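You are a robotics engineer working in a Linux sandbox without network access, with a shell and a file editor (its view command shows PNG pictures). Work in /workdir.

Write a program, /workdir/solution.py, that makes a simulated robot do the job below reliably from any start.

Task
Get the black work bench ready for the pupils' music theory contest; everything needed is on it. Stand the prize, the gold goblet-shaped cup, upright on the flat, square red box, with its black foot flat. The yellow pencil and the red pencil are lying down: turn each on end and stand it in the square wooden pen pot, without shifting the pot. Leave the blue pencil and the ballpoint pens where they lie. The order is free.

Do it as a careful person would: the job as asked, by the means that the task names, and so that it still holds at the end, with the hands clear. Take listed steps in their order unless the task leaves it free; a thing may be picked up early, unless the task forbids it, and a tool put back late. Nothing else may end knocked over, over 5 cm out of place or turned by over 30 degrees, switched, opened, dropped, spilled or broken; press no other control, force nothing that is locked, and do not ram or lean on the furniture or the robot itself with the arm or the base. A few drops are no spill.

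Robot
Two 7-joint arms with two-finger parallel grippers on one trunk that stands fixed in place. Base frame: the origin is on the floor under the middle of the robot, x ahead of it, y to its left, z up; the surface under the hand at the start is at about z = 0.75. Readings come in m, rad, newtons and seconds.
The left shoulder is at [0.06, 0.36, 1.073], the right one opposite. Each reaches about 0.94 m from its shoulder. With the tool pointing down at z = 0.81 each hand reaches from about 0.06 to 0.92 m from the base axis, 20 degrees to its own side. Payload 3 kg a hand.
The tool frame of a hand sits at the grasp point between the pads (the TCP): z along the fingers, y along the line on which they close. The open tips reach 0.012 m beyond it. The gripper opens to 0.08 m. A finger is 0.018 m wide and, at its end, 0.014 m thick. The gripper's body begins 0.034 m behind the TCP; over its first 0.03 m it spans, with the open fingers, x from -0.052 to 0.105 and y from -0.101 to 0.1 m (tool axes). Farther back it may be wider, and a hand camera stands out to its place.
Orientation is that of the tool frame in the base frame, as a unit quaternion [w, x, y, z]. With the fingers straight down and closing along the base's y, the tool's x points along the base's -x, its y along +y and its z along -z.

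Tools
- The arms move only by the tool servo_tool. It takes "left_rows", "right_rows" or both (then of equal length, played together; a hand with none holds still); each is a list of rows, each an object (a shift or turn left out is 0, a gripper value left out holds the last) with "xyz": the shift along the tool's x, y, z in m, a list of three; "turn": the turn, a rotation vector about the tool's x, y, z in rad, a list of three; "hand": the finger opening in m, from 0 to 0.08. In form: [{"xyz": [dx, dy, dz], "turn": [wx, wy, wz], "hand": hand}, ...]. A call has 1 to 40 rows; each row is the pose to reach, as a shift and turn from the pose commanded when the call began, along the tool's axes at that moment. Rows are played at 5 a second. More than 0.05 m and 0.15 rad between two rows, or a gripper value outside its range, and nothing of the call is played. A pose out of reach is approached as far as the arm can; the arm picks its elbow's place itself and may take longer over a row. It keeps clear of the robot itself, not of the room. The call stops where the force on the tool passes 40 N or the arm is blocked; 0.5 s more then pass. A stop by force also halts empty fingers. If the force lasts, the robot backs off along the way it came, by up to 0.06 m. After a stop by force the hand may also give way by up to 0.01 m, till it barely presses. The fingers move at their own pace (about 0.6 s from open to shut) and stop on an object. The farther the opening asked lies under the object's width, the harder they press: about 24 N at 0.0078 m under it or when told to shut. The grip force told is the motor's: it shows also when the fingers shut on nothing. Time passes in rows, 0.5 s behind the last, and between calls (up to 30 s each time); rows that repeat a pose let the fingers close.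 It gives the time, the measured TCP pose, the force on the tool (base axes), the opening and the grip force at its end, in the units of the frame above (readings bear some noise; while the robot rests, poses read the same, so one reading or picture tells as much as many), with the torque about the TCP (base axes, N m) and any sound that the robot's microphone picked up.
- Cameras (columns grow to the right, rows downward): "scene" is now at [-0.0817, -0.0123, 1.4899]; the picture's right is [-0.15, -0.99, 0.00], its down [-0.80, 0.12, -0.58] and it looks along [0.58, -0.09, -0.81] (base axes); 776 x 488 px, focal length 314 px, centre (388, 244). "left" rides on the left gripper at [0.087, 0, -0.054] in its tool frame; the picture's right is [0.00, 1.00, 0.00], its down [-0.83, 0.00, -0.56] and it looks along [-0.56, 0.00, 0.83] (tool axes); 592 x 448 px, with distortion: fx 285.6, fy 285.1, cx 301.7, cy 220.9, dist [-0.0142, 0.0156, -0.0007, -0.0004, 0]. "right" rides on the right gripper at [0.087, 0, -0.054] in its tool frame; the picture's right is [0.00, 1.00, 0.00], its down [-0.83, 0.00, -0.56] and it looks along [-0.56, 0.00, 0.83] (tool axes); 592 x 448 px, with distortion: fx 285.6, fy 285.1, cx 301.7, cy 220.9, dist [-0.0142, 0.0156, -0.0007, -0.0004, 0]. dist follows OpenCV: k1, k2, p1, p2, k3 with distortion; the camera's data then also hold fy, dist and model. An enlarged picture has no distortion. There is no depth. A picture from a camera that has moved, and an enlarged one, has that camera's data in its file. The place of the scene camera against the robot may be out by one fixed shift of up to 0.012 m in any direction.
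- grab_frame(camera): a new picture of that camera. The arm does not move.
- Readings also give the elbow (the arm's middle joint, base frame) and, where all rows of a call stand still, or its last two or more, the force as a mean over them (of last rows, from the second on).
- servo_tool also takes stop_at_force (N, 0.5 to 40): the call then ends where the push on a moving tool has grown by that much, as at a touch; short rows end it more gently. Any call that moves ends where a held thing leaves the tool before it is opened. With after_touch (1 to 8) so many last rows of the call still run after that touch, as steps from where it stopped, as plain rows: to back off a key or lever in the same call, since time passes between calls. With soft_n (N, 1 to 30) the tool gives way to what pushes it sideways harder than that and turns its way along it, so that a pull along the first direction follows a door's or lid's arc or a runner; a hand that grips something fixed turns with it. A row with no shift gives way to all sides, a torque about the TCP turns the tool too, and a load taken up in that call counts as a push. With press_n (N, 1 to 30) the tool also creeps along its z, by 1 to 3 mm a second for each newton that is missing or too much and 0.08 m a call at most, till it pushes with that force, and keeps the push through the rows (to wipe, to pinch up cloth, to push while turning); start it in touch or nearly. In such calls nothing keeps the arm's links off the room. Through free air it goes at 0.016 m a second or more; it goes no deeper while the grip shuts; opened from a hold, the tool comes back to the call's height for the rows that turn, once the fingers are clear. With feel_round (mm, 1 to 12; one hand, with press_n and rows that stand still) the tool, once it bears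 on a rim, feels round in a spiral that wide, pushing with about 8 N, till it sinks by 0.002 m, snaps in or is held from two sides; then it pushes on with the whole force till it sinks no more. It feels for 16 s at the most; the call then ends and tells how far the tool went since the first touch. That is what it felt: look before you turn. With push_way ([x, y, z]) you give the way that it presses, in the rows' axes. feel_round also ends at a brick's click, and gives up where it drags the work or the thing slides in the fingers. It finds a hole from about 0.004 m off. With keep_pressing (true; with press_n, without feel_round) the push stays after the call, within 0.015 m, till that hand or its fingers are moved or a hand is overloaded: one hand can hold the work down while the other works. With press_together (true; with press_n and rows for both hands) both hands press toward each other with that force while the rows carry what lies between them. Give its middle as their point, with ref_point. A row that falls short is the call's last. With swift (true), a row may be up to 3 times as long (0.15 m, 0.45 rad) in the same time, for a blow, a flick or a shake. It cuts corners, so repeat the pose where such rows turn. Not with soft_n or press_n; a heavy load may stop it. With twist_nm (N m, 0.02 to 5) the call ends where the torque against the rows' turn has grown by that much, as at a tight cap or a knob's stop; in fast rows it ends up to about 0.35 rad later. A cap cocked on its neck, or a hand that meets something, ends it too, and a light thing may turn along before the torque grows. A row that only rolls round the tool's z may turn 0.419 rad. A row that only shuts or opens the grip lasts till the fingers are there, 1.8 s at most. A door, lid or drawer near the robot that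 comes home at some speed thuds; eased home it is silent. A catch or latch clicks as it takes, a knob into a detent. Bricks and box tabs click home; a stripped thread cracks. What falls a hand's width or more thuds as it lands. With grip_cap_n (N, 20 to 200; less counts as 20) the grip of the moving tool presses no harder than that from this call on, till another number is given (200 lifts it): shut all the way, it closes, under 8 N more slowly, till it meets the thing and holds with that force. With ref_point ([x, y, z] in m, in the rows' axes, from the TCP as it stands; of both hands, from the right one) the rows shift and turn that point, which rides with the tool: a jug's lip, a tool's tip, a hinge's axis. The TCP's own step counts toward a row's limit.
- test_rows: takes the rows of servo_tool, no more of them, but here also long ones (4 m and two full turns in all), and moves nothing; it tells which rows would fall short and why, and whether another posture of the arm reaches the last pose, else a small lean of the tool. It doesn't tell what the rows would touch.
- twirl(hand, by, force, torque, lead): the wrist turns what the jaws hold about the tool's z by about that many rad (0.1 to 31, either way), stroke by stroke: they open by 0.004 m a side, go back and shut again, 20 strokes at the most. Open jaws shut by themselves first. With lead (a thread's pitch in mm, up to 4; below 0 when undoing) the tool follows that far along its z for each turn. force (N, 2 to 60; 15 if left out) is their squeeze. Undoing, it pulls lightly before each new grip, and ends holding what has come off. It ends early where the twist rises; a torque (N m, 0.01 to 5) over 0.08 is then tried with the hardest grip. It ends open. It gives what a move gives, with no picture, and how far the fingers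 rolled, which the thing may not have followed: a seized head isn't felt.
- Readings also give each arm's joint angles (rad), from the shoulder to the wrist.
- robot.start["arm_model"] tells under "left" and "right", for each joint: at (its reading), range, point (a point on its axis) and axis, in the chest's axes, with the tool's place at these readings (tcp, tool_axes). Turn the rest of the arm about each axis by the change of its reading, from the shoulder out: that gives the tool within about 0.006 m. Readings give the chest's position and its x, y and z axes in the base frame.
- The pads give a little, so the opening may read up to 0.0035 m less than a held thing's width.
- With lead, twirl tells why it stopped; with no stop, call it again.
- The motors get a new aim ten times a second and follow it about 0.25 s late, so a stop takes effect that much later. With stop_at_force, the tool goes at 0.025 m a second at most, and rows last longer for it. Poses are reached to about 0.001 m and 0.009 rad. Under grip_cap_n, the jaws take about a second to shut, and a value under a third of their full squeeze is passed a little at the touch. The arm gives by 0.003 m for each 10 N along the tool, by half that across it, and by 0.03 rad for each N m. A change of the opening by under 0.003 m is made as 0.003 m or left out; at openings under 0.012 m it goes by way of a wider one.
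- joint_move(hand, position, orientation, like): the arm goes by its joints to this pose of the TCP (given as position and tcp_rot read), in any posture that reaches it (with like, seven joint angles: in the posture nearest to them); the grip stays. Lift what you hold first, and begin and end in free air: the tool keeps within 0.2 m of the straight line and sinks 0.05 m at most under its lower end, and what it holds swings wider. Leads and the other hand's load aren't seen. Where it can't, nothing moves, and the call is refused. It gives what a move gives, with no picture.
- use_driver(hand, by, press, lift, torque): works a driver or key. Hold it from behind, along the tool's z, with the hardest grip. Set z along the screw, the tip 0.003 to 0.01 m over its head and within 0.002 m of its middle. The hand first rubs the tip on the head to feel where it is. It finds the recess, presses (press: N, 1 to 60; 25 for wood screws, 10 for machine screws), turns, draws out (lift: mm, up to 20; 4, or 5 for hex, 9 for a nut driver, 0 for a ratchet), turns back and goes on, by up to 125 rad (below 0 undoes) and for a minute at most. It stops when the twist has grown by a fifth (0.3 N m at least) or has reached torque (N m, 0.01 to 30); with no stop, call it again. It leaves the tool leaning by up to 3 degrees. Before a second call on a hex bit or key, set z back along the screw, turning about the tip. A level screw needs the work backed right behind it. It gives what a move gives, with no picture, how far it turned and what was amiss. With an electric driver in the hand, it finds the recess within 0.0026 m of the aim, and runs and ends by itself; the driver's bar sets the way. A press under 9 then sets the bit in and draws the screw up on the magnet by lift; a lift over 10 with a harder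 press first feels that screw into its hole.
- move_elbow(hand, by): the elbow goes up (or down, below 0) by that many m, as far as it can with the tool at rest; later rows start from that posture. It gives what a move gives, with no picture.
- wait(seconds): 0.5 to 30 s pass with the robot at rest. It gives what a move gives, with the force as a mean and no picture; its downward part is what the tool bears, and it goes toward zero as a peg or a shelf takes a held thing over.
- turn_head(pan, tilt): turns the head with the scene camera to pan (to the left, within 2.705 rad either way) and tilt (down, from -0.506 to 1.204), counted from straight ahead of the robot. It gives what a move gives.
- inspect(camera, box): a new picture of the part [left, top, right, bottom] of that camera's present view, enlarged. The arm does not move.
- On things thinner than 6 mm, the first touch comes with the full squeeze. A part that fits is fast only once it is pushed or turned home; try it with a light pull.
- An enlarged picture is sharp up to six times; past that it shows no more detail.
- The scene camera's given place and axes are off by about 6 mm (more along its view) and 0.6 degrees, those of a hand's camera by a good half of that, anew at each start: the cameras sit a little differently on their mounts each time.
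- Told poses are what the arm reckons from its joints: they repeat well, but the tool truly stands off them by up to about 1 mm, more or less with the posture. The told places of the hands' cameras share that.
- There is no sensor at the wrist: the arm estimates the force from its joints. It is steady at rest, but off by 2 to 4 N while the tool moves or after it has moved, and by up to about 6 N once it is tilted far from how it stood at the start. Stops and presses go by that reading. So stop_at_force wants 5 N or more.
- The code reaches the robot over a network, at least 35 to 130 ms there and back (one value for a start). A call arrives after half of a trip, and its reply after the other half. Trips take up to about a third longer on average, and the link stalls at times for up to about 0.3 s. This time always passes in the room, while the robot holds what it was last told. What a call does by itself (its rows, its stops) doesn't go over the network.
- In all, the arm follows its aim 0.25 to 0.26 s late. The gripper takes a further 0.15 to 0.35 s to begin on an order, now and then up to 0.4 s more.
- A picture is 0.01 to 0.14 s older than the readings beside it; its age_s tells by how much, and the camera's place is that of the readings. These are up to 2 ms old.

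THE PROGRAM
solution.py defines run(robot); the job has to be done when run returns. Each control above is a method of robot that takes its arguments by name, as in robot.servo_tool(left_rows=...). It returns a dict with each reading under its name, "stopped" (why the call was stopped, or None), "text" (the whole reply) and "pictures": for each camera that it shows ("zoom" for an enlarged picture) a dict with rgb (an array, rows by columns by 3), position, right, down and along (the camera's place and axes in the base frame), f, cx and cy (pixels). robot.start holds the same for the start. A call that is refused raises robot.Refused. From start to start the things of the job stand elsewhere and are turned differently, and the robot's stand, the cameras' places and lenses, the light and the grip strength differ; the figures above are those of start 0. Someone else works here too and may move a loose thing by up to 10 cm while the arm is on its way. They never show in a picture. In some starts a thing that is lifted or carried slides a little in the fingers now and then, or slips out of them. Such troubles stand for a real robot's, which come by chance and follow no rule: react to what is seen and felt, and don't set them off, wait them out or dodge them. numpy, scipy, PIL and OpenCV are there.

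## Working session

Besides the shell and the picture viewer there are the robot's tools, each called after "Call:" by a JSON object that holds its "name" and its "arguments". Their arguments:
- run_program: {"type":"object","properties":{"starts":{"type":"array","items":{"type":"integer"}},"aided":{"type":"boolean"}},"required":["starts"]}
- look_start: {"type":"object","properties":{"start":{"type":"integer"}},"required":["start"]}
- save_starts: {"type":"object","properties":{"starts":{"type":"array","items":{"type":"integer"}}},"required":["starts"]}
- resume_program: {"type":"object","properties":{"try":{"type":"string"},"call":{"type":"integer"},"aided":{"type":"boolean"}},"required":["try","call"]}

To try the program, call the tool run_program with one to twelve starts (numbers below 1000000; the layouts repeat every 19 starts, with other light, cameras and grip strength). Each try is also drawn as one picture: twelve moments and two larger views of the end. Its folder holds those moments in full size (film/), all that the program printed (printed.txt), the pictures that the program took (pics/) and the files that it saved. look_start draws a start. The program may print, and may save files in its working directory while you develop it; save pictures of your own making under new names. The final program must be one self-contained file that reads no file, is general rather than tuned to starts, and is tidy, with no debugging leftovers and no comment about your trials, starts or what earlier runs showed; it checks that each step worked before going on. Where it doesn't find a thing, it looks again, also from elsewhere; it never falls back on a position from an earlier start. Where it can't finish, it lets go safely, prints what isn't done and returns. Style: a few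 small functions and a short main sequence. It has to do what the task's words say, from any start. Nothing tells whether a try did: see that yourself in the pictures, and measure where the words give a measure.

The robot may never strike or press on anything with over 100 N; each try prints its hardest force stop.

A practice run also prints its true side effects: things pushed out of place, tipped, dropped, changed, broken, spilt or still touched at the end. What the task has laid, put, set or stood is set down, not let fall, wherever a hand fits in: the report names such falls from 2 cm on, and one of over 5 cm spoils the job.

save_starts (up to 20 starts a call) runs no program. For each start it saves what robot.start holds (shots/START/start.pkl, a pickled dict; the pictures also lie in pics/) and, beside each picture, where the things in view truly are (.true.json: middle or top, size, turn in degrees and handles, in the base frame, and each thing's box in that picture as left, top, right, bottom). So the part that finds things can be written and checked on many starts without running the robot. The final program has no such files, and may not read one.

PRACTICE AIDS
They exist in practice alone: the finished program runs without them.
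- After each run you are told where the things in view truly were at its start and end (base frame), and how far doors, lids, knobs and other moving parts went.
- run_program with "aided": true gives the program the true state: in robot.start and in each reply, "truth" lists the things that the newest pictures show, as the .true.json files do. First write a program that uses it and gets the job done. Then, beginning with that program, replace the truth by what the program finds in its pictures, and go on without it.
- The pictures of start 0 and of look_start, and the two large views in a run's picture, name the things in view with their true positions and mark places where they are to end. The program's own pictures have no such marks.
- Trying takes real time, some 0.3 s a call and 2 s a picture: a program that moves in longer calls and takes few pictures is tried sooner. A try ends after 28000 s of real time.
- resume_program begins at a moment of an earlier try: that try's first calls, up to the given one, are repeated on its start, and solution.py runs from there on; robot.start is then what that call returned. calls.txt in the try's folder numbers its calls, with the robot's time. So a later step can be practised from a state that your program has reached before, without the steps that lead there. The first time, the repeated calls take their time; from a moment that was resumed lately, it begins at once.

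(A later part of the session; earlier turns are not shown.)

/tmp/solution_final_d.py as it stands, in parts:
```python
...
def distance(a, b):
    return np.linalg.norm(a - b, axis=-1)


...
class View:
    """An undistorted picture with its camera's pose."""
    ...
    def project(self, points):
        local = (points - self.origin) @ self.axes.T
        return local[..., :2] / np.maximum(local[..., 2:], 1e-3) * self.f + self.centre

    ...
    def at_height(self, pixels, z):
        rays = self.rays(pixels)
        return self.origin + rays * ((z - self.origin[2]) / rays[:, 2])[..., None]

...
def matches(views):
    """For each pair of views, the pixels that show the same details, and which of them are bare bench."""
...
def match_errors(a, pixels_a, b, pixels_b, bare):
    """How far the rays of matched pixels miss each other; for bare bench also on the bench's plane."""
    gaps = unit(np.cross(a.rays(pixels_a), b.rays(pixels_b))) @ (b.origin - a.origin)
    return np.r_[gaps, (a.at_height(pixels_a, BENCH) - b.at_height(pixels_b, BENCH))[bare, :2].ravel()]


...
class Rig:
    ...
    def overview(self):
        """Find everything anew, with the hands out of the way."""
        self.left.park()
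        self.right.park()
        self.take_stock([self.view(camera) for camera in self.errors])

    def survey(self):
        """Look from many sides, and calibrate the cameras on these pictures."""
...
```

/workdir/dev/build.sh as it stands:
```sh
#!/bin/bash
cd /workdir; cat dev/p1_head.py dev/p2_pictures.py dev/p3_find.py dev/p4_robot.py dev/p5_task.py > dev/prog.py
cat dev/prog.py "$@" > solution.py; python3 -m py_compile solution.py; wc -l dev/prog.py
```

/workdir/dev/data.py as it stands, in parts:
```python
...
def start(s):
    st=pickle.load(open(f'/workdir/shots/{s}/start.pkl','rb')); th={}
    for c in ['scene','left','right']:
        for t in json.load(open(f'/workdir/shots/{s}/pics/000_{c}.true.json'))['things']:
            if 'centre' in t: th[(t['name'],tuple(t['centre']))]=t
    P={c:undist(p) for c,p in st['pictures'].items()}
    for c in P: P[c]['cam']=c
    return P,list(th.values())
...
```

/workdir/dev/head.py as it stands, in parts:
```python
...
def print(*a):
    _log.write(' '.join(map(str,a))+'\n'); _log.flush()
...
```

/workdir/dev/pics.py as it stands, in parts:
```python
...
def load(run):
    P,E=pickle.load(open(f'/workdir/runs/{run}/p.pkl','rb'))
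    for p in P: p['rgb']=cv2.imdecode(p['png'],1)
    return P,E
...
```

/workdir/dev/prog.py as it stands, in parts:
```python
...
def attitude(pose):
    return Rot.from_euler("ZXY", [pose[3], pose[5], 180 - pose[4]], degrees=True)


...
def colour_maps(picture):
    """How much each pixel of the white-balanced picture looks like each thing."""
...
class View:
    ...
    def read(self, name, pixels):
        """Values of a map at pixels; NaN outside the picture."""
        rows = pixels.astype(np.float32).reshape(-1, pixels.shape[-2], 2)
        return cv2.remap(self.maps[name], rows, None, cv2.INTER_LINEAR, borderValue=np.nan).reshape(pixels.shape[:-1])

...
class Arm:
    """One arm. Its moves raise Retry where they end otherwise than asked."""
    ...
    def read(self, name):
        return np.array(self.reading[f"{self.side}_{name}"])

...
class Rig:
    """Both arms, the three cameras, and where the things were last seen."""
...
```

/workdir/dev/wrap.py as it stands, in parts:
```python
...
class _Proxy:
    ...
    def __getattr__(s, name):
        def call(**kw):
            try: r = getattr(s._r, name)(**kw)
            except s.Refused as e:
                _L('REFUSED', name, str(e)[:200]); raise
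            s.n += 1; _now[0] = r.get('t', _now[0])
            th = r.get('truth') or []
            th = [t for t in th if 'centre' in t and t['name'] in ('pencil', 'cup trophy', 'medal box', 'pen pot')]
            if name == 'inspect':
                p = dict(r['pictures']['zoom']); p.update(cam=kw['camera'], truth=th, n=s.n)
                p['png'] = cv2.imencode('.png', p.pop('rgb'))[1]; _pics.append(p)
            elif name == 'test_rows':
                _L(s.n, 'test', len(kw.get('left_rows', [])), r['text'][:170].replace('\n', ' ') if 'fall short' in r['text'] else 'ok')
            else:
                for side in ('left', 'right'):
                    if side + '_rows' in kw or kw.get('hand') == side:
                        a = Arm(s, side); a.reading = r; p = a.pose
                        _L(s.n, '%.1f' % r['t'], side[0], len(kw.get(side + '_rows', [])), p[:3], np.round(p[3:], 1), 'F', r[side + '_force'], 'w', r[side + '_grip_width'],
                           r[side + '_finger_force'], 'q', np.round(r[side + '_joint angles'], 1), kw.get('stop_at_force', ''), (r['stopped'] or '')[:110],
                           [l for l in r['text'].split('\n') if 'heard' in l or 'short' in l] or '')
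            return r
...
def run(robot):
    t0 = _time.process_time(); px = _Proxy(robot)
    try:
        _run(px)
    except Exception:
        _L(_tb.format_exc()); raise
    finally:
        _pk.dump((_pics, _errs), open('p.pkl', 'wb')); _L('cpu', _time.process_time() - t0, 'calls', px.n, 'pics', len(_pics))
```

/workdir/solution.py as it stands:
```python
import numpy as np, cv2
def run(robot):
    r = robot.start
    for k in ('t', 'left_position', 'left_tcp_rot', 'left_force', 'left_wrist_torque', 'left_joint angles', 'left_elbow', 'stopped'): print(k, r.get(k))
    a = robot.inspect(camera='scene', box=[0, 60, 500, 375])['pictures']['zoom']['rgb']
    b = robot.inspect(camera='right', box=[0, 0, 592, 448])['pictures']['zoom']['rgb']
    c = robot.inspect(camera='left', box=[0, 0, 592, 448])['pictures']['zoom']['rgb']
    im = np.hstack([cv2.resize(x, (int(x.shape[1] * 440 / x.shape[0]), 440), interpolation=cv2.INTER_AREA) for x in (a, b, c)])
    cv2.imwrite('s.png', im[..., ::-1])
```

Call:
{"name": "resume_program", "arguments": {"try": "045_start90018", "call": 271}}

```text
start 90018: the program ran to its end; ended at 489 s after 3 calls; force stops 0; side effects: pencil yellow is still touched; picture: runs/048_start90018/film.png
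truly, at the start (base frame, m): cup trophy middle [0.509, -0.083, 0.85], turned 14.0 degrees; medal box middle [0.44, -0.295, 0.767], turned 75.0 degrees; pencil middle [0.76, 0.202, 0.754], turned -6.0 degrees; pencil middle [0.76, 0.167, 0.754], turned -2.0 degrees; battery tester test key middle [0.713, -0.17, 0.774], slid to -0.0 (shut 0.0, open 0.003); mobile phone home key middle [0.716, -0.307, 0.759], slid to -0.0 (shut 0.0, open 0.001); pen pot middle [0.59, 0.08, 0.795], turned 0.0 degrees; battery tester middle [0.748, -0.17, 0.761], turned -90.0 degrees; battery tester bay spring middle [0.78, -0.145, 0.768], slid to -0.0 (shut 0.0, open 0.003); mobile phone middle [0.78, -0.3, 0.754], turned -84.0 degrees; label printer power key middle [0.724, -0.444, 0.776], slid to -0.0 (shut 0.0, open 0.003); label printer letter z key middle [0.749, -0.442, 0.776], slid to -0.0 (shut 0.0, open 0.003); air conditioner remote battery cover middle [0.704, -0.01, 0.78], turned to 0.0 degrees (shut 0.0, open 115.0); label printer letter a key middle [0.767, -0.437, 0.776], slid to -0.0 (shut 0.0, open 0.003); label printer letter x key middle [0.749, -0.459, 0.776], slid to -0.0 (shut 0.0, open 0.003); label printer letter q key middle [0.785, -0.432, 0.776], slid to -0.0 (shut 0.0, open 0.003)
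truly, at the end (base frame, m): cup trophy middle [0.439, -0.296, 0.885], turned 13.0 degrees; medal box middle [0.44, -0.295, 0.767], turned 75.0 degrees; pencil middle [0.625, 0.112, 0.835], turned -130.0 degrees; pencil middle [0.762, 0.202, 0.754], turned -2.0 degrees; pencil middle [0.76, 0.132, 0.754], turned 2.0 degrees; pencil eraser middle [0.92, 0.17, 0.756], turned 20.0 degrees; pen pot middle [0.591, 0.08, 0.796], turned 0.0 degrees; air conditioner remote cooler key middle [0.752, 0.006, 0.774], slid to -0.0 (shut 0.0, open 0.003); air conditioner remote warmer key middle [0.776, 0.006, 0.774], slid to -0.0 (shut 0.0, open 0.003); air conditioner remote power key middle [0.8, 0.006, 0.774], slid to -0.0 (shut 0.0, open 0.003); air conditioner remote battery cover middle [0.704, -0.01, 0.78], turned to 0.0 degrees (shut 0.0, open 115.0); air conditioner remote middle [0.77, -0.01, 0.761], turned -90.0 degrees; air conditioner remote timer key middle [0.752, -0.026, 0.774], slid to -0.0 (shut 0.0, open 0.003); air conditioner remote swing key middle [0.776, -0.026, 0.774], slid to -0.0 (shut 0.0, open 0.003); air conditioner remote mode key middle [0.8, -0.026, 0.774], slid to -0.0 (shut 0.0, open 0.003); rechargeable battery middle [0.908, 0.0, 0.757], turned -96.0 degrees
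truly, parts that move: battery tester test key slides from 0 (shut) to 3 (open) mm: -0 at the start, -0 to -0 on the way, -0 at the end; mobile phone home key slides from 0 (shut) to 1 (open) mm: -0 at the start, -0 to -0 on the way, -0 at the end; battery tester bay spring slides from 0 (shut) to 3 (open) mm: -0 at the start, -0 to -0 on the way, -0 at the end; label printer power key slides from 0 (shut) to 3 (open) mm: -0 at the start, -0 to -0 on the way, -0 at the end; label printer letter z key slides from 0 (shut) to 3 (open) mm: -0 at the start, -0 to -0 on the way, -0 at the end; air conditioner remote battery cover turns from 0 (shut) to 115 (open) degrees: 0 at the start, 0 to 0 on the way, 0 at the end; label printer letter a key slides from 0 (shut) to 3 (open) mm: -0 at the start, -0 to -0 on the way, -0 at the end; label printer letter x key slides from 0 (shut) to 3 (open) mm: -0 at the start, -0 to -0 on the way, -0 at the end
t 488.4
left_position [0.7346, 0.2024, 0.7768]
left_tcp_rot [0.139, 0.023, 0.99, -0.01]
left_force [-0.9, 1.2, 1.1]
left_wrist_torque [-0.39, 0.13, -0.15]
left_joint angles [-2.279, -0.969, 2.487, 1.726, 1.016, 0.489, -0.422]
left_elbow [0.2921, 0.1669, 1.1981]
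stopped stopped in row 11 (left hand): the arm was blocked (forearm on something outside); the commanded pose is now the measured one
```

```bash
cd /workdir && cp /tmp/solution_final_d.py solution.py && python3 -c "
import cv2, numpy as np
a=cv2.imread('runs/047_start90018/s.png'); b=cv2.imread('runs/048_start90018/s.png'); cv2.imwrite('/tmp/s.png', np.vstack([a,b])[:, :1280])
import pickle; s=pickle.load(open('shots/0/start.pkl','rb')); print(s['arm_model']['left'])"; ls runs/*/p.pkl | tr '\n' ' '
```

```text
{'at': [0.11641, 0.06074, 0.07854, 2.02388, -0.00576, 1.05715, 0.19792], 'range': [[-2.86234, 2.86234], [-1.72788, 1.72788], [-2.86234, 2.86234], [0.10472, 3.03687], [-2.86234, 2.86234], [-0.57596, 3.12414], [-3.64774, 2.07694]], 'point': [[0.06, 0.36, 0.0], [0.06, 0.36, 0.0], [0.0791, 0.3578, 0.3154], [0.1599, 0.3418, 0.3104], [0.5276, 0.2687, 0.1936], [0.5276, 0.2687, 0.1936], [0.6139, 0.2515, 0.0865]], 'axis': [[0.0, 0.0, -1.0], [0.1161, 0.9932, 0.0], [-0.0603, 0.0071, -0.9982], [0.1934, 0.9811, -0.0048], [-0.854, 0.1708, 0.4914], [0.1962, 0.9806, 0.0003], [0.0001, -0.0003, 1.0]], 'slides': [False, False, False, False, False, False, False], 'tcp': [0.6139, 0.2515, -0.0135], 'tool_axes': [[-1.0, -0.0004, 0.0001], [-0.0004, 1.0, 0.0003], [-0.0001, 0.0003, -1.0]]}
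runs/002_start11/p.pkl runs/004_start10/p.pkl runs/004_start11/p.pkl runs/004_start12/p.pkl runs/004_start2/p.pkl runs/004_start4/p.pkl runs/004_start7/p.pkl runs/005_start12/p.pkl runs/005_start2/p.pkl runs/005_start7/p.pkl runs/006_start12/p.pkl runs/007_start11/p.pkl runs/007_start2/p.pkl runs/013_start10/p.pkl runs/013_start12/p.pkl runs/015_start20/p.pkl runs/015_start21/p.pkl runs/015_start22/p.pkl runs/015_start23/p.pkl runs/015_start24/p.pkl runs/015_start25/p.pkl runs/019_start25/p.pkl runs/024_start35/p.pkl runs/025_start25/p.pkl runs/025_start35/p.pkl runs/027_start114/p.pkl runs/027_start115/p.pkl runs/027_start116/p.pkl runs/027_start117/p.pkl runs/027_start118/p.pkl runs/027_start119/p.pkl runs/027_start120/p.pkl runs/027_start121/p.pkl runs/027_start122/p.pkl runs/027_start123/p.pkl runs/028_start124/p.pkl runs/028_start125/p.pkl runs/028_start126/p.pkl runs/028_start127/p.pkl runs/028_start128/p.pkl runs/028_start129/p.pkl runs/028_start130/p.pkl runs/028_start131/p.pkl runs/028_start132/p.pkl runs/029_start5001/p.pkl runs/029_start5002/p.pkl runs/029_start5003/p.pkl runs/029_start5004/p.pkl runs/029_start5005/p.pkl runs/029_start5006/p.pkl runs/029_start5007/p.pkl runs/029_start5008/p.pkl runs/031_start70016/p.pkl runs/035_start1/p.pkl runs/041_start80014/p.pkl runs/041_start80017/p.pkl 
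```

View /tmp/s.png

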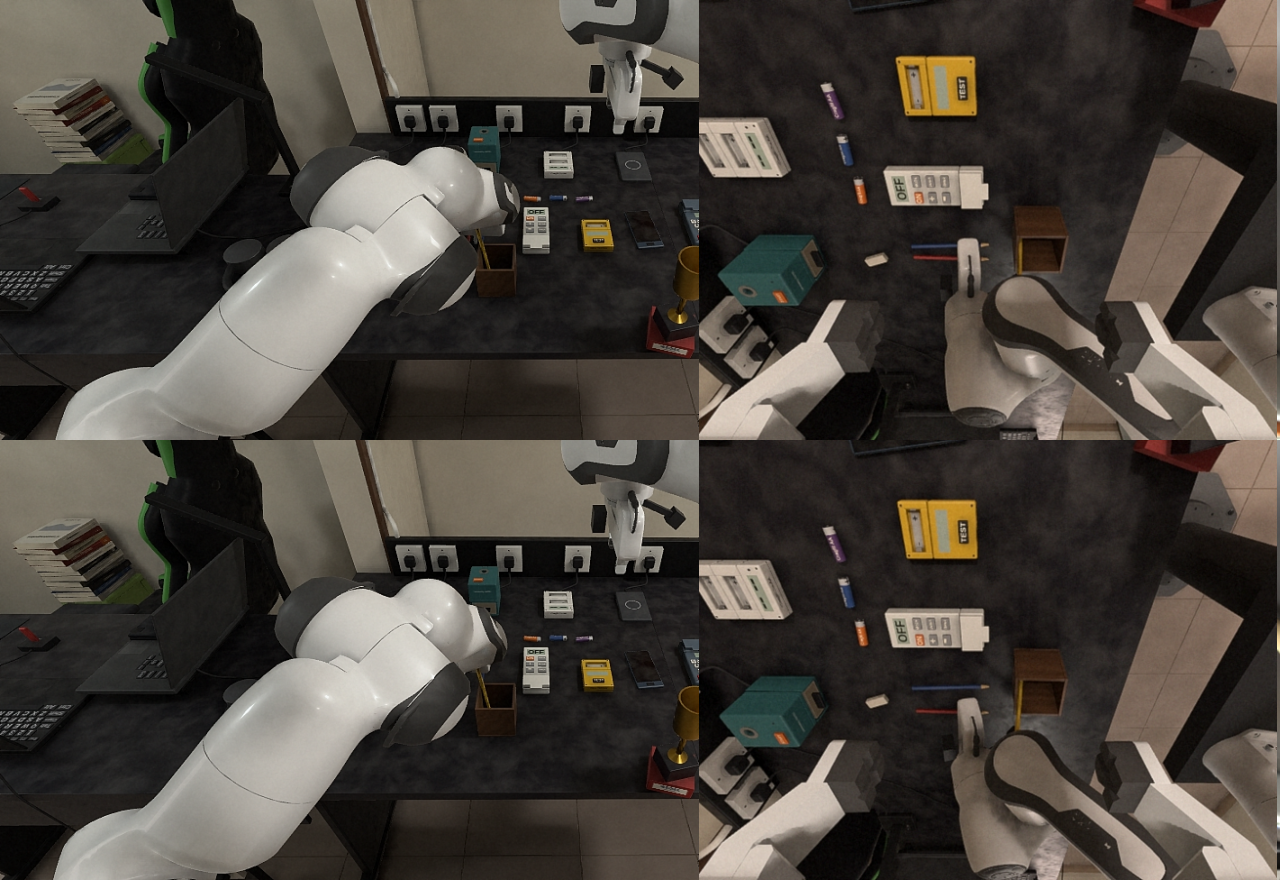

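```bash
cd /workdir && cat > /tmp/fk.py <<'E'
import pickle, numpy as np, re, glob, sys
sys.path.insert(0,'/workdir/dev')
from scipy.spatial.transform import Rotation as Rot
from scipy.optimize import least_squares
import prog as P
np.set_printoptions(precision=3, suppress=True, linewidth=200)
M=pickle.load(open('/workdir/shots/0/start.pkl','rb'))['arm_model']
def fk(q, side='left', chest=np.array([0,0,1.073])):
    m=M[side]; pts=np.array(m['point']+[m['tcp']]); ax=np.array(m['axis']); T=np.array(m['tool_axes'])
    for j in range(7):
        R=Rot.from_rotvec(ax[j]*(q[j]-m['at'][j])); pts[j+1:]=pts[j]+R.apply(pts[j+1:]-pts[j]); T=R.apply(T)
        if j<6: ax[j+1:]=R.apply(ax[j+1:])
    return pts+chest, ax, T
def refine(q, pose):
    def f(x):
        p,a,T=fk(x); return np.r_[(p[-1]-pose[:3])*[30,30,1], 30*(Rot.from_matrix(T.T)*P.attitude(pose).inv()).as_rotvec(), x-q]
    return least_squares(f,q).x
num=lambda s: np.array([float(x) for x in s.split()])
if __name__=='__main__':
  for d in sorted(glob.glob('/workdir/runs/02[789]*/log.txt')+glob.glob('/workdir/runs/041*/log.txt')):
    L=open(d).read().split('\n'); pot=None; yel=None; out=[]
    for l in L:
        m=re.match(r'\s+see \d+ (pot|yellow) \[(.*?)\]',l)
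        if m:
            if m[1]=='pot': pot=num(m[2])
            else: yel=num(m[2])
        m=re.match(r'(\d+) [\d.]+ l 2 \[(.*?)\] \[(.*?)\] F .* w ([\d.]+) [\d.]+ q \[(.*?)\]',l)
        if m and float(m[4])<0.01:
            pose=np.r_[num(m[2]),num(m[3])]; q=refine(num(m[5]),pose); p,a,T=fk(q); w=p[4]+pose[:3]-p[-1]
            if yel[2]>0.8:
                tip=np.r_[yel[:2]+0.004,0.916]; t=np.clip((tip-w)@-a[5],-0.0,0.085); 
                out.append('grasp %s wrist %s bulge dir %s gap %.3f q5 %.1f'%(pose.round(2), w-np.r_[pot[:2],0], -a[5], np.linalg.norm(tip-w+t*a[5])-0.05, q[4]))
    print(d.split('/')[3][9:], *out[:1])
E
python3 /tmp/fk.py
```

```text
114
115 grasp [ 0.76  0.3   0.76  4.6  14.8  -0.1 ] wrist [0.046 0.124 0.944] bulge dir [ 0.489 -0.865  0.112] gap 0.013 q5 1.1
116 grasp [ 0.71  0.12  0.76 -2.2   8.   -0.4 ] wrist [0.034 0.158 0.96 ] bulge dir [-0.741 -0.664 -0.096] gap 0.049 q5 -0.8
117
118
119 grasp [ 0.72  0.17  0.76 -2.9   7.7  -0.  ] wrist [0.035 0.152 0.96 ] bulge dir [-0.684 -0.724 -0.088] gap 0.038 q5 -0.8
120 grasp [ 0.77  0.22  0.76 -2.6   8.3  -0.  ] wrist [0.035 0.142 0.957] bulge dir [-0.569 -0.819 -0.078] gap 0.021 q5 -0.8
121 grasp [ 0.67  0.12  0.76 -2.6  15.4   0.1 ] wrist [0.034 0.173 0.953] bulge dir [-0.865 -0.444 -0.233] gap 0.077 q5 -1.0
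122 grasp [ 0.67  0.12  0.76 -2.1   8.   -0.1 ] wrist [0.046 0.164 0.961] bulge dir [-0.817 -0.566 -0.111] gap 0.055 q5 -0.9
123 grasp [ 0.71  0.22  0.76 -2.1   8.    0.1 ] wrist [0.027 0.148 0.959] bulge dir [-0.659 -0.747 -0.09 ] gap 0.038 q5 -0.8
124
125 grasp [ 0.71  0.17  0.76 -2.8   8.1   0.1 ] wrist [0.04 0.16 0.96] bulge dir [-0.758 -0.644 -0.104] gap 0.047 q5 -1.0
126 grasp [ 0.76  0.12  0.76 -3.    8.    0.1 ] wrist [0.032 0.151 0.96 ] bulge dir [-0.666 -0.741 -0.089] gap 0.038 q5 -0.8
127 grasp [  0.76   0.17   0.76  -2.3  -15.2    0.  ] wrist [0.147 0.129 0.985] bulge dir [-0.445 -0.889  0.111] gap 0.058 q5 -0.7
128 grasp [ 0.76  0.17  0.76 -2.2   8.3  -0.4 ] wrist [0.024 0.149 0.958] bulge dir [-0.635 -0.768 -0.083] gap 0.038 q5 -0.8
129 grasp [ 0.71  0.17  0.76 -3.7   8.    0.  ] wrist [0.038 0.159 0.96 ] bulge dir [-0.736 -0.67  -0.097] gap 0.046 q5 -0.9
130 grasp [ 0.66  0.17  0.76 -2.6   7.5   0.1 ] wrist [0.04  0.159 0.961] bulge dir [-0.762 -0.64  -0.098] gap 0.047 q5 -0.8
131 grasp [ 0.76  0.17  0.76 -2.3   7.8   0.  ] wrist [0.028 0.148 0.959] bulge dir [-0.621 -0.779 -0.081] gap 0.033 q5 -0.7
132 grasp [ 0.66  0.17  0.76 -3.1   8.1  -0.  ] wrist [0.043 0.162 0.961] bulge dir [-0.782 -0.615 -0.106] gap 0.050 q5 -0.9
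5001 grasp [ 0.77  0.22  0.76 -2.8   7.7  -0.  ] wrist [0.032 0.151 0.96 ] bulge dir [-0.648 -0.757 -0.083] gap 0.036 q5 -1.0
5002
5003 grasp [ 0.76  0.22  0.76 -2.3   8.1   0.  ] wrist [0.025 0.144 0.96 ] bulge dir [-0.592 -0.802 -0.08 ] gap 0.032 q5 -0.8
5004 grasp [ 0.66  0.12  0.76 -2.1   7.9  -0.1 ] wrist [0.047 0.165 0.961] bulge dir [-0.815 -0.57  -0.109] gap 0.055 q5 -0.9
5005 grasp [ 0.66  0.12  0.76 -2.9   7.9   0.2 ] wrist [0.047 0.164 0.962] bulge dir [-0.821 -0.561 -0.112] gap 0.055 q5 -0.9
5006 grasp [ 0.71  0.22  0.76 -2.9   7.8  -0.  ] wrist [0.032 0.148 0.959] bulge dir [-0.652 -0.753 -0.084] gap 0.037 q5 -0.8
5007 grasp [ 0.76  0.22  0.76 -2.2   8.3   0.  ] wrist [0.023 0.142 0.957] bulge dir [-0.567 -0.82  -0.078] gap 0.029 q5 -0.7
5008
80014 grasp [ 0.71  0.17  0.76 -3.1   7.7  -0.  ] wrist [0.034 0.15  0.96 ] bulge dir [-0.693 -0.715 -0.088] gap 0.039 q5 -0.8
80017 grasp [ 0.66  0.12  0.76 -3.1   8.    0.2 ] wrist [0.046 0.165 0.961] bulge dir [-0.818 -0.564 -0.113] gap 0.056 q5 -0.9
```

```bash
cd /workdir && cat > dev/only_survey.py <<'E'

def _run(robot):
    rig = Rig(robot); rig.survey(); rig.survey(); rig.overview()
E
dev/build.sh dev/wrap.py dev/only_survey.py; sed -n '273,295p' runs/045_start90018/calls.txt | tr '\n' ';'; cat dev/data.py dev/draw.py dev/bench.py | head -90
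```

```text
937 dev/prog.py
273 494.5 s joint_move;274 495.7 s servo_tool;275 498.1 s joint_move;276 501.8 s servo_tool;277 501.9 s inspect;278 505.7 s servo_tool;279 505.8 s inspect;280 509.4 s servo_tool;281 509.5 s inspect;282 513.0 s servo_tool;283 513.1 s inspect;284 516.8 s servo_tool;285 516.9 s inspect;286 520.6 s servo_tool;287 520.7 s inspect;288 524.4 s servo_tool;289 524.5 s inspect;290 528.0 s servo_tool;291 528.0 s inspect;292 528.2 s inspect;293 541.4 s joint_move;294 542.6 s servo_tool;295 545.2 s joint_move;import pickle, json, numpy as np, cv2, glob
def undist(p):
    p=dict(p)
    for k in ('position','right','down','along'): p[k]=np.array(p[k])
    if 'dist' in p:
        K=np.array([[p['f'],0,p['cx']],[0,p['fy'],p['cy']],[0,0,1]]); K2=K.copy(); K2[1,1]=p['f']
        p['rgb']=cv2.undistort(p['rgb'],K,np.array(p['dist']),None,K2); del p['dist'],p['fy']
    return p
def start(s):
    st=pickle.load(open(f'/workdir/shots/{s}/start.pkl','rb')); th={}
    for c in ['scene','left','right']:
        for t in json.load(open(f'/workdir/shots/{s}/pics/000_{c}.true.json'))['things']:
            if 'centre' in t: th[(t['name'],tuple(t['centre']))]=t
    P={c:undist(p) for c,p in st['pictures'].items()}
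    for c in P: P[c]['cam']=c
    return P,list(th.values())
def proj(p,X):
    d=np.asarray(X)-p['position']; z=d@p['along']
    return np.stack([d@p['right']/z*p['f']+p['cx'],d@p['down']/z*p['f']+p['cy']],-1)
import sys; sys.path.insert(0,'/workdir/dev')
from bench import *
def sheet(run,lasts,name,channel):
    P,E=load(run); rows=[]
    for last in lasts:
        idx=[last-2,last-1,last]; e=[x for n,x in E if n<=last+1][-1]
        V=[View(P[i]['cam'],P[i],e[P[i]['cam']]) for i in idx]
        t=[t for i in idx for t in P[i]['truth'] if t['name']==KEY[name]][0]
        body=np.r_[np.array(t['centre'])+[0,0,0.1],0,0,0]; row=[]
        print(last,outline_fits(LOOKS[name][1],body,V,'gold',0.008),outline_fits(LOOKS[name][1],body,V,'warm',0.004),outline_fits(LOOKS[name][1],body,V,'warm',0.002))
        for v,i in zip(V,idx):
            pts=np.vstack([v.project(placed(c,body)) for c,w in LOOKS[name][1]]); lo,hi=pts.min(0),pts.max(0); c=(lo+hi)/2; r=min(max(hi-lo)*0.65,400)
            M=np.array([[130/r,0,130-130/r*c[0]],[0,130/r,130-130/r*c[1]]])
            a=cv2.warpAffine(P[i]['rgb'],M,(260,260)); b=cv2.cvtColor(cv2.warpAffine(np.uint8(np.clip(v.maps[channel],0,1)*255),M,(260,260)),cv2.COLOR_GRAY2RGB)
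            for cc,w in LOOKS[name][1]:
                h=cv2.convexHull(np.int32(v.project(placed(cc,body))@M[:,:2].T+M[:,2])); cv2.polylines(b,[h],True,(0,255,0))
            row+=[a,b]
        rows.append(np.hstack(row))
    cv2.imwrite('/tmp/a.png',np.vstack(rows)[...,::-1])
sheet(sys.argv[1],list(map(int,sys.argv[2:])),'cup','gold')
import sys,time,importlib; sys.path.insert(0,'/workdir/dev')
src=''.join(open(f'/workdir/dev/{f}.py').read() for f in ('p1_head','p2_pictures','p3_find'))
exec(src)
from pics import load
np.set_printoptions(precision=3,suppress=True,linewidth=200)
_shown=shown; LF=[]
def shown(fits,views=2): LF.append(np.array(fits)); return _shown(fits,views)
KEY={'pot':'pen pot','box':'medal box','cup':'cup trophy','yellow':'pencil','red':'pencil'}
def looks(P):
    i=0
    while i<len(P):
        c=[p['cam'][0] for p in P[i:i+9]]
        if ''.join(c)=='llllrrrrs': yield list(range(i,i+9)); i+=9
        else: yield list(range(i,i+3)); i+=3
def err(name,th,truth):
    c=th.mean(0) if th.ndim==2 else th[:3]+[0,0,0.045 if name=='pot' else 0.017]
    T=[t for t in truth if t['name']==KEY[name]]
    if not T: return '?'
    t=min(T,key=lambda t:distance(c,np.array(t['centre']))); e=(c-t['centre'])*1000
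    if KEY[name]=='pencil':
        ax=unit(th[0]-th[1]); al=e@ax; return 'al%+.0f/%.1f L%.0f(%d)'%(abs(al)-10,np.linalg.norm(e-al*ax),lean(th),t['tilt'])
    if name=='cup': return '%.1f L%.0f(%d)'%(np.linalg.norm(e),lean(th),t['tilt'])
    return '%.1f y%+.0f'%(np.linalg.norm(e),(np.degrees(th[5])-t['yaw']+45)%90-45)
if __name__=='__main__':
  P,E=load(sys.argv[1]); known={}; names=sys.argv[3:] or THINGS
  for idx in list(looks(P))[:int(sys.argv[2])]:
    e=[x for n,x in E if n<=idx[-1]+1][-1]
    V=[View(P[i]['cam'],P[i],e[P[i]['cam']]) for i in idx]; truth=[t for i in idx[-3:] for t in P[i]['truth']]; out='%3d/%d'%(idx[-1],len(idx))
    for n in names:
        t=time.process_time(); LF.clear(); th=find(n,V,known.get(n)); dt=time.process_time()-t
        f='/'.join('%d'%(100*x) for x in LF[-1]) if LF and len(idx)==3 else ''
        out+=' | %s %s %s %.1fs'%(n[0],'NONE' if th is None else err(n,th,truth),f,dt)
        if th is not None: known[n]=th
    print(out,flush=True)
```

Call:
{"name": "resume_program", "arguments": {"try": "045_start90018", "call": 272, "aided": true}}

```text
start 90018: the program crashed; ended at 502 s after 5 calls; force stops 0; side effects: none; picture: runs/049_start90018/film.png
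truly, at the start (base frame, m): cup trophy middle [0.509, -0.083, 0.85], turned 14.0 degrees; medal box middle [0.44, -0.295, 0.767], turned 75.0 degrees; pencil middle [0.76, 0.202, 0.754], turned -6.0 degrees; pencil middle [0.76, 0.167, 0.754], turned -2.0 degrees; battery tester test key middle [0.713, -0.17, 0.774], slid to -0.0 (shut 0.0, open 0.003); mobile phone home key middle [0.716, -0.307, 0.759], slid to -0.0 (shut 0.0, open 0.001); pen pot middle [0.59, 0.08, 0.795], turned 0.0 degrees; battery tester middle [0.748, -0.17, 0.761], turned -90.0 degrees; battery tester bay spring middle [0.78, -0.145, 0.768], slid to -0.0 (shut 0.0, open 0.003); mobile phone middle [0.78, -0.3, 0.754], turned -84.0 degrees; label printer power key middle [0.724, -0.444, 0.776], slid to -0.0 (shut 0.0, open 0.003); label printer letter z key middle [0.749, -0.442, 0.776], slid to -0.0 (shut 0.0, open 0.003); air conditioner remote battery cover middle [0.704, -0.01, 0.78], turned to 0.0 degrees (shut 0.0, open 115.0); label printer letter a key middle [0.767, -0.437, 0.776], slid to -0.0 (shut 0.0, open 0.003); label printer letter x key middle [0.749, -0.459, 0.776], slid to -0.0 (shut 0.0, open 0.003); label printer letter q key middle [0.785, -0.432, 0.776], slid to -0.0 (shut 0.0, open 0.003)
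truly, at the end (base frame, m): cup trophy middle [0.439, -0.296, 0.885], turned 13.0 degrees; medal box middle [0.44, -0.295, 0.767], turned 75.0 degrees; pencil middle [0.623, 0.112, 0.834], turned -126.0 degrees; pencil middle [0.762, 0.202, 0.754], turned -2.0 degrees; pen pot middle [0.59, 0.08, 0.795], turned 0.0 degrees; label printer power key middle [0.724, -0.444, 0.776], slid to -0.0 (shut 0.0, open 0.003); label printer letter z key middle [0.749, -0.442, 0.776], slid to -0.0 (shut 0.0, open 0.003); label printer letter a key middle [0.767, -0.437, 0.776], slid to -0.0 (shut 0.0, open 0.003); mobile phone home key middle [0.716, -0.307, 0.759], slid to -0.0 (shut 0.0, open 0.001); label printer letter q key middle [0.785, -0.432, 0.776], slid to -0.0 (shut 0.0, open 0.003); label printer clear key middle [0.724, -0.49, 0.776], slid to -0.0 (shut 0.0, open 0.003); label printer letter w key middle [0.785, -0.449, 0.776], slid to -0.0 (shut 0.0, open 0.003); mobile phone middle [0.78, -0.3, 0.754], turned -84.0 degrees; battery tester test key middle [0.713, -0.17, 0.774], slid to -0.0 (shut 0.0, open 0.003); label printer battery cover middle [0.851, -0.455, 0.782], turned to 0.0 degrees (shut 0.0, open 115.0); label printer print key middle [0.724, -0.565, 0.776], slid to -0.0 (shut 0.0, open 0.003)
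truly, parts that move: battery tester test key slides from 0 (shut) to 3 (open) mm: -0 at the start, -0 to -0 on the way, -0 at the end; mobile phone home key slides from 0 (shut) to 1 (open) mm: -0 at the start, -0 to -0 on the way, -0 at the end; battery tester bay spring slides from 0 (shut) to 3 (open) mm: -0 at the start, -0 to -0 on the way, -0 at the end; label printer power key slides from 0 (shut) to 3 (open) mm: -0 at the start, -0 to -0 on the way, -0 at the end; label printer letter z key slides from 0 (shut) to 3 (open) mm: -0 at the start, -0 to -0 on the way, -0 at the end; air conditioner remote battery cover turns from 0 (shut) to 115 (open) degrees: 0 at the start, 0 to 0 on the way, 0 at the end; label printer letter a key slides from 0 (shut) to 3 (open) mm: -0 at the start, -0 to -0 on the way, -0 at the end; label printer letter x key slides from 0 (shut) to 3 (open) mm: -0 at the start, -0 to -0 on the way, -0 at the end
Traceback (most recent call last):
  File "solution.py", line 1004, in run
    _run(px)
    ~~~~^^^^
  File "solution.py", line 1011, in _run
    rig = Rig(robot); rig.survey(); rig.survey(); rig.overview()
                      ~~~~~~~~~~^^
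  File "solution.py", line 677, in survey
    views.append(self.view(arm.side))
                 ~~~~~~~~~^^^^^^^^^^
  File "solution.py", line 614, in view
    first = self.robot.start["pictures"][camera]
            ~~~~~~~~~~~~~~~~~~~~~~~~~~~~^^^^^^^^
KeyError: 'left'
```

```bash
cd /workdir && python3 - <<'E'
p='dev/wrap.py'; s=open(p).read()
s=s.replace("""    t0 = _time.process_time(); px = _Proxy(robot)
""","""    t0 = _time.process_time(); px = _Proxy(robot)
    if 'left' not in (robot.start.get('pictures') or {}):
        px.start = dict(robot.wait(seconds=0.5)); px.start['pictures'] = {c: robot.grab_frame(camera=c)['pictures'][c] for c in ('scene', 'left', 'right')}
        _a0 = Arm.__init__
        def _ainit(s, r, side):
            _a0(s, r, side); s.posture = [0.117, 0.061, 0.079, 2.025, -0.005, 1.058, 0.197] if side == 'left' else [0.127, -0.29, 0.136, 2.429, 0.047, 1.0, 0.232]
        Arm.__init__ = _ainit
""")
s=s.replace("'q', np.round(r[side + '_joint angles'], 1),","'q', np.round(r[side + '_joint angles'], 2), 'E', np.round(r[side + '_elbow'], 2),")
open(p,'w').write(s)
p='dev/show.sh'; s=open(p).read()
s=s.replace("s/ q \\[[^]]*\\]//;","s/ q \\[[^]]*\\]//; s/ E \\[[^]]*\\]//;")
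open(p,'w').write(s)
E
cat dev/show.sh; dev/build.sh dev/wrap.py dev/only_survey.py; cat dev/pics.py
```

```text
#!/bin/bash
# show.sh RUN FROM TO : condensed log
sed -n "$2,$3p" /workdir/runs/$1/log.txt | sed -E 's/ q \[[^]]*\]//; s/ E \[[^]]*\]//; s/ +/ /g; s/\[ /[/g; s/ \]/]/g; s/stopped in row/row/; s/the force on the tool changed.*/TOUCH/; s/; the commanded pose.*//; s/0\.([0-9]{3})[0-9]/.\1/g' | cut -c1-170
937 dev/prog.py
import pickle,cv2,numpy as np,sys
def load(run):
    P,E=pickle.load(open(f'/workdir/runs/{run}/p.pkl','rb'))
    for p in P: p['rgb']=cv2.imdecode(p['png'],1)
    return P,E
def views(run,idx,PE=None):
    import prog
    P,E=PE or load(run); out=[]
    for i in idx:
        e=[x for n,x in E if n<=i+9]; e=(e[-1] if e else E[0][1])
        out.append(prog.View(P[i]['cam'],P[i],e[P[i]['cam']]))
    return out
if __name__=='__main__':
    P,E=load(sys.argv[1]); ims=[cv2.resize(P[int(i)]['rgb'],(560,420),interpolation=cv2.INTER_AREA) for i in sys.argv[2:]]
    while len(ims)%3: ims.append(ims[0]*0)
    cv2.imwrite('/tmp/a.png',np.vstack([np.hstack(ims[k:k+3]) for k in range(0,len(ims),3)])[...,::-1])
```

Call:
{"name": "resume_program", "arguments": {"try": "045_start90018", "call": 272, "aided": true}}

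```text
start 90018: the program ran to its end; ended at 598 s after 53 calls; force stops 0; side effects: none; picture: runs/050_start90018/film.png
truly, at the start (base frame, m): cup trophy middle [0.509, -0.083, 0.85], turned 14.0 degrees; medal box middle [0.44, -0.295, 0.767], turned 75.0 degrees; pencil middle [0.76, 0.202, 0.754], turned -6.0 degrees; pencil middle [0.76, 0.167, 0.754], turned -2.0 degrees; battery tester test key middle [0.713, -0.17, 0.774], slid to -0.0 (shut 0.0, open 0.003); mobile phone home key middle [0.716, -0.307, 0.759], slid to -0.0 (shut 0.0, open 0.001); pen pot middle [0.59, 0.08, 0.795], turned 0.0 degrees; battery tester middle [0.748, -0.17, 0.761], turned -90.0 degrees; battery tester bay spring middle [0.78, -0.145, 0.768], slid to -0.0 (shut 0.0, open 0.003); mobile phone middle [0.78, -0.3, 0.754], turned -84.0 degrees; label printer power key middle [0.724, -0.444, 0.776], slid to -0.0 (shut 0.0, open 0.003); label printer letter z key middle [0.749, -0.442, 0.776], slid to -0.0 (shut 0.0, open 0.003); air conditioner remote battery cover middle [0.704, -0.01, 0.78], turned to 0.0 degrees (shut 0.0, open 115.0); label printer letter a key middle [0.767, -0.437, 0.776], slid to -0.0 (shut 0.0, open 0.003); label printer letter x key middle [0.749, -0.459, 0.776], slid to -0.0 (shut 0.0, open 0.003); label printer letter q key middle [0.785, -0.432, 0.776], slid to -0.0 (shut 0.0, open 0.003)
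truly, at the end (base frame, m): cup trophy middle [0.439, -0.296, 0.885], turned 13.0 degrees; medal box middle [0.44, -0.295, 0.767], turned 75.0 degrees; pencil middle [0.623, 0.112, 0.834], turned -126.0 degrees; pencil middle [0.762, 0.202, 0.754], turned -2.0 degrees; label printer power key middle [0.724, -0.444, 0.776], slid to -0.0 (shut 0.0, open 0.003); label printer letter z key middle [0.749, -0.442, 0.776], slid to -0.0 (shut 0.0, open 0.003); label printer letter a key middle [0.767, -0.437, 0.776], slid to -0.0 (shut 0.0, open 0.003); mobile phone home key middle [0.716, -0.307, 0.759], slid to -0.0 (shut 0.0, open 0.001); label printer letter q key middle [0.785, -0.432, 0.776], slid to -0.0 (shut 0.0, open 0.003); label printer clear key middle [0.724, -0.49, 0.776], slid to -0.0 (shut 0.0, open 0.003); label printer letter w key middle [0.785, -0.449, 0.776], slid to -0.0 (shut 0.0, open 0.003); mobile phone middle [0.78, -0.3, 0.754], turned -84.0 degrees; battery tester test key middle [0.713, -0.17, 0.774], slid to -0.0 (shut 0.0, open 0.003); label printer battery cover middle [0.851, -0.455, 0.782], turned to 0.0 degrees (shut 0.0, open 115.0); label printer print key middle [0.724, -0.565, 0.776], slid to -0.0 (shut 0.0, open 0.003); label printer middle [0.812, -0.51, 0.771], turned -90.0 degrees
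truly, parts that move: battery tester test key slides from 0 (shut) to 3 (open) mm: -0 at the start, -0 to -0 on the way, -0 at the end; mobile phone home key slides from 0 (shut) to 1 (open) mm: -0 at the start, -0 to -0 on the way, -0 at the end; battery tester bay spring slides from 0 (shut) to 3 (open) mm: -0 at the start, -0 to -0 on the way, -0 at the end; label printer power key slides from 0 (shut) to 3 (open) mm: -0 at the start, -0 to -0 on the way, -0 at the end; label printer letter z key slides from 0 (shut) to 3 (open) mm: -0 at the start, -0 to -0 on the way, -0 at the end; air conditioner remote battery cover turns from 0 (shut) to 115 (open) degrees: 0 at the start, 0 to 0 on the way, 0 at the end; label printer letter a key slides from 0 (shut) to 3 (open) mm: -0 at the start, -0 to -0 on the way, -0 at the end; label printer letter x key slides from 0 (shut) to 3 (open) mm: -0 at the start, -0 to -0 on the way, -0 at the end
```

```bash
cd /workdir && grep "see\|CAL" runs/050_start90018/log.txt | cut -c1-200
```

```text
CAL {'left': [-1, 2, 5, 0, 5, -6], 'right': [3, -1, 0, 8, 6, 0], 'scene': [-1, -1, 16, -10, -1, 3]}
     see 8 pot [0.5897 0.0804 0.795 ] yaw 0.4 81/52/41/52/81/47/60/46/26  0.6s
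     see 8 box NONE 0/0/1/8/12/9/5/3/47
     see 8 cup [0.5924 0.0724 0.7496] lean 7 hd 92 23/38/37/21/16/23/17/24/12 ERR [ 153.  368. -135.] 13/0 3.2s
     see 8 yellow [0.6228 0.1123 0.8409] lean 11 hd 55 147/140/84/91/149/94/0/87/0 ERR [-0.  0.  7.] -126/91 1.6s
     see 8 red [0.7719 0.2012 0.7536] lean 90 hd -2 140/166/160/168/171/0/146/135/0 ERR [10. -1. -0.] -2/30 1.7s
CAL {'left': [-1, 1, 5, 0, 6, -6], 'right': [3, -1, 1, 9, 7, -1], 'scene': [7, -5, -1, -5, -15, -2]}
     see 17 pot [0.5898 0.0806 0.795 ] yaw 0.5 82/53/43/58/78/47/57/46/84  0.2s
     see 17 box NONE 0/0/3/16/8/10/8/4/7
     see 17 cup [ 0.4337 -0.2953  0.885 ] lean 0 hd 0 0/0/0/0/21/40/16/61/64 ERR [-5.  1.  0.] 13/0 3.7s
     see 17 yellow [0.623  0.1125 0.8406] lean 11 hd 57 146/141/83/84/153/93/0/80/129 ERR [0. 1. 7.] -126/91 1.3s
     see 17 red [0.7722 0.2012 0.754 ] lean 90 hd -2 144/168/164/166/168/0/143/127/164 ERR [10. -1.  0.] -2/30 1.9s
     see 20 pot [0.5901 0.0809 0.795 ] yaw 0.4 85/55/50 ERR [0. 1. 0.] 0/0 0.1s
     see 20 box [ 0.4388 -0.2935  0.767 ] yaw 75.1 49/17/41 ERR [-1.  1.  0.] 75/0 0.2s
     see 20 cup [ 0.4359 -0.2956  0.885 ] lean 0 hd 0  ERR [-3.  0.  0.] 13/0 0.1s
     see 20 yellow [0.6229 0.1121 0.8379] lean 11 hd 55 141/88/103 ERR [-0.  0.  4.] -126/91 0.3s
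     see 20 red [0.7729 0.2011 0.7538] lean 90 hd -2 167/170/151 ERR [11. -1. -0.] -2/30 0.3s
```

```bash
cd /workdir/dev && python3 - <<'E'
from pics import *
import prog
P,E=load('050_start90018')
ims=[cv2.resize(P[i]['rgb'],(420,315),interpolation=cv2.INTER_AREA) for i in (8,17,20,13,14,15,16)]
for i in (13,14):
    ims.append(cv2.cvtColor(cv2.resize(np.uint8(255*prog.colour_maps(P[i]['rgb'])['gold']),(420,315)),cv2.COLOR_GRAY2RGB))
cv2.imwrite('/tmp/a.png',np.vstack([np.hstack(ims[k:k+3]) for k in range(0,9,3)])[...,::-1])
E
```

```text
(no output)
```

View /tmp/a.png

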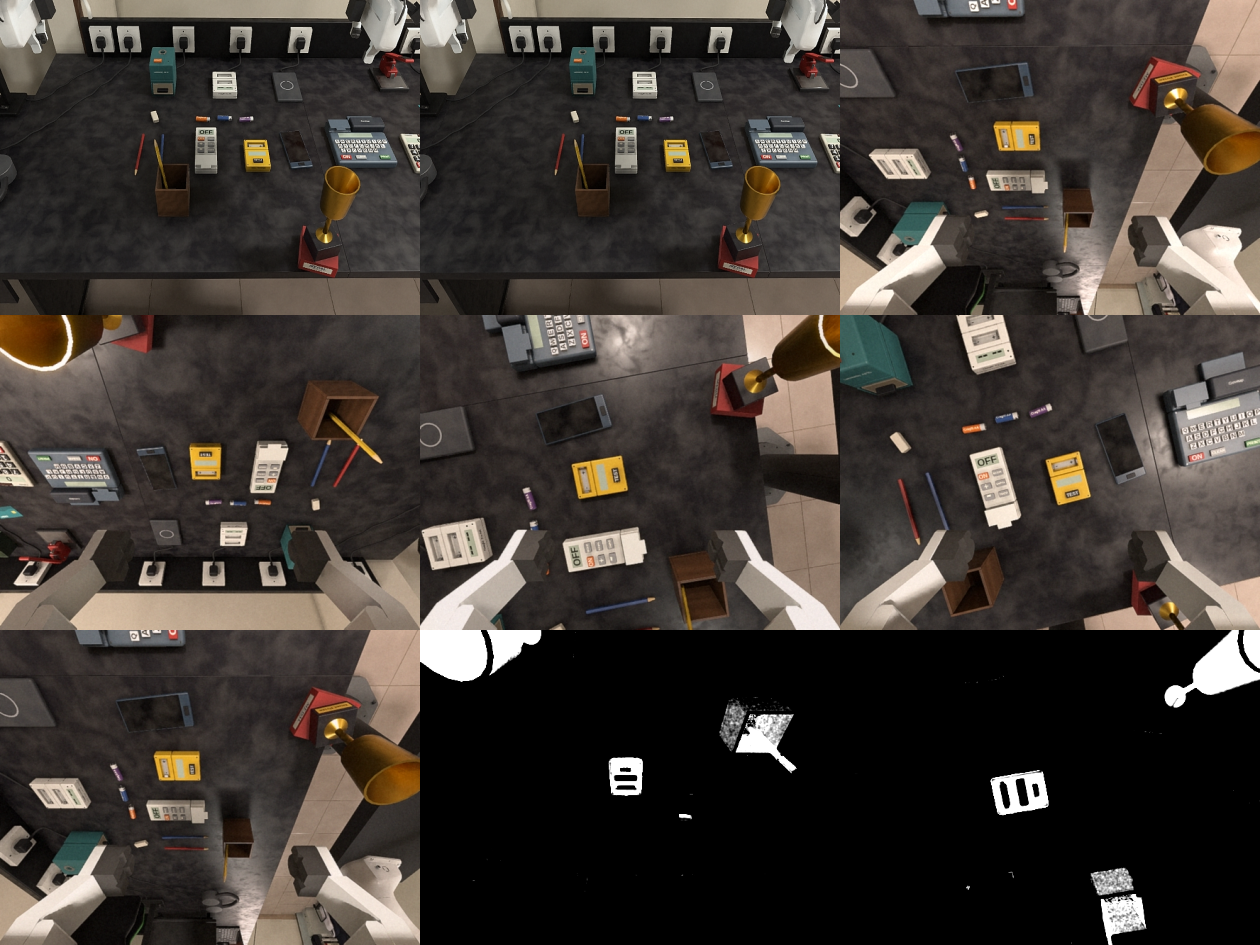

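```bash
cd /workdir/dev && cat > /tmp/c1.py <<'E'
import sys; sys.path.insert(0,'/workdir/dev')
from bench import *
P,E=load('050_start90018')
good=E[1][1]
V=[View(P[i]['cam'],P[i],np.zeros(6)) for i in range(9)]
G=[View(P[i]['cam'],P[i],good[P[i]['cam']]) for i in range(9)]
p=np.array([[0.7,0,0.758]])
print([np.round(1000*(v.at_height(g.project(p),0.758)-p)[0,:2]) for v,g in zip(V,G)])
for a,pa,b,pb,bare in matches(V):
    i,j=V.index(a),V.index(b)
    e=distance(G[i].at_height(pa,0.758),G[j].at_height(pb,0.758)); g=np.abs(match_errors(G[i],pa,G[j],pb,bare)[:len(pa)])
    print((i,j),len(pa),int(bare.sum()),int((g<0.001).sum()),end='; ')
E
python3 /tmp/c1.py
```

```text
[array([-1.,  2.]), array([5., 1.]), array([ 3., -5.]), array([5., 2.]), array([-5.,  0.]), array([-1., -3.]), array([ 3., -2.]), array([-2., -7.]), array([-15.,  24.])]
(0, 1) 75 57 70; (0, 2) 72 43 69; (0, 3) 56 28 41; (0, 4) 96 39 65; (0, 5) 65 41 48; (0, 6) 65 33 42; (0, 7) 21 7 17; (0, 8) 13 10 5; (1, 2) 79 49 71; (1, 3) 73 51 65; (1, 4) 26 15 14; (1, 5) 9 5 6; (1, 6) 24 11 19; (1, 7) 9 4 6; (1, 8) 5 3 1; (2, 3) 52 21 45; (2, 4) 41 19 34; (2, 5) 56 25 43; (2, 6) 67 17 54; (2, 7) 29 5 21; (2, 8) 2 2 0; (3, 4) 14 8 11; (3, 5) 11 2 7; (3, 6) 27 10 18; (3, 7) 10 3 5; (3, 8) 5 1 0; (4, 5) 125 54 105; (4, 6) 73 27 52; (4, 7) 78 40 34; (4, 8) 37 4 6; (5, 6) 143 22 28; (5, 7) 85 31 55; (5, 8) 7 0 0; (6, 7) 87 28 60; (6, 8) 3 2 0; (7, 8) 3 1 0; 
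```

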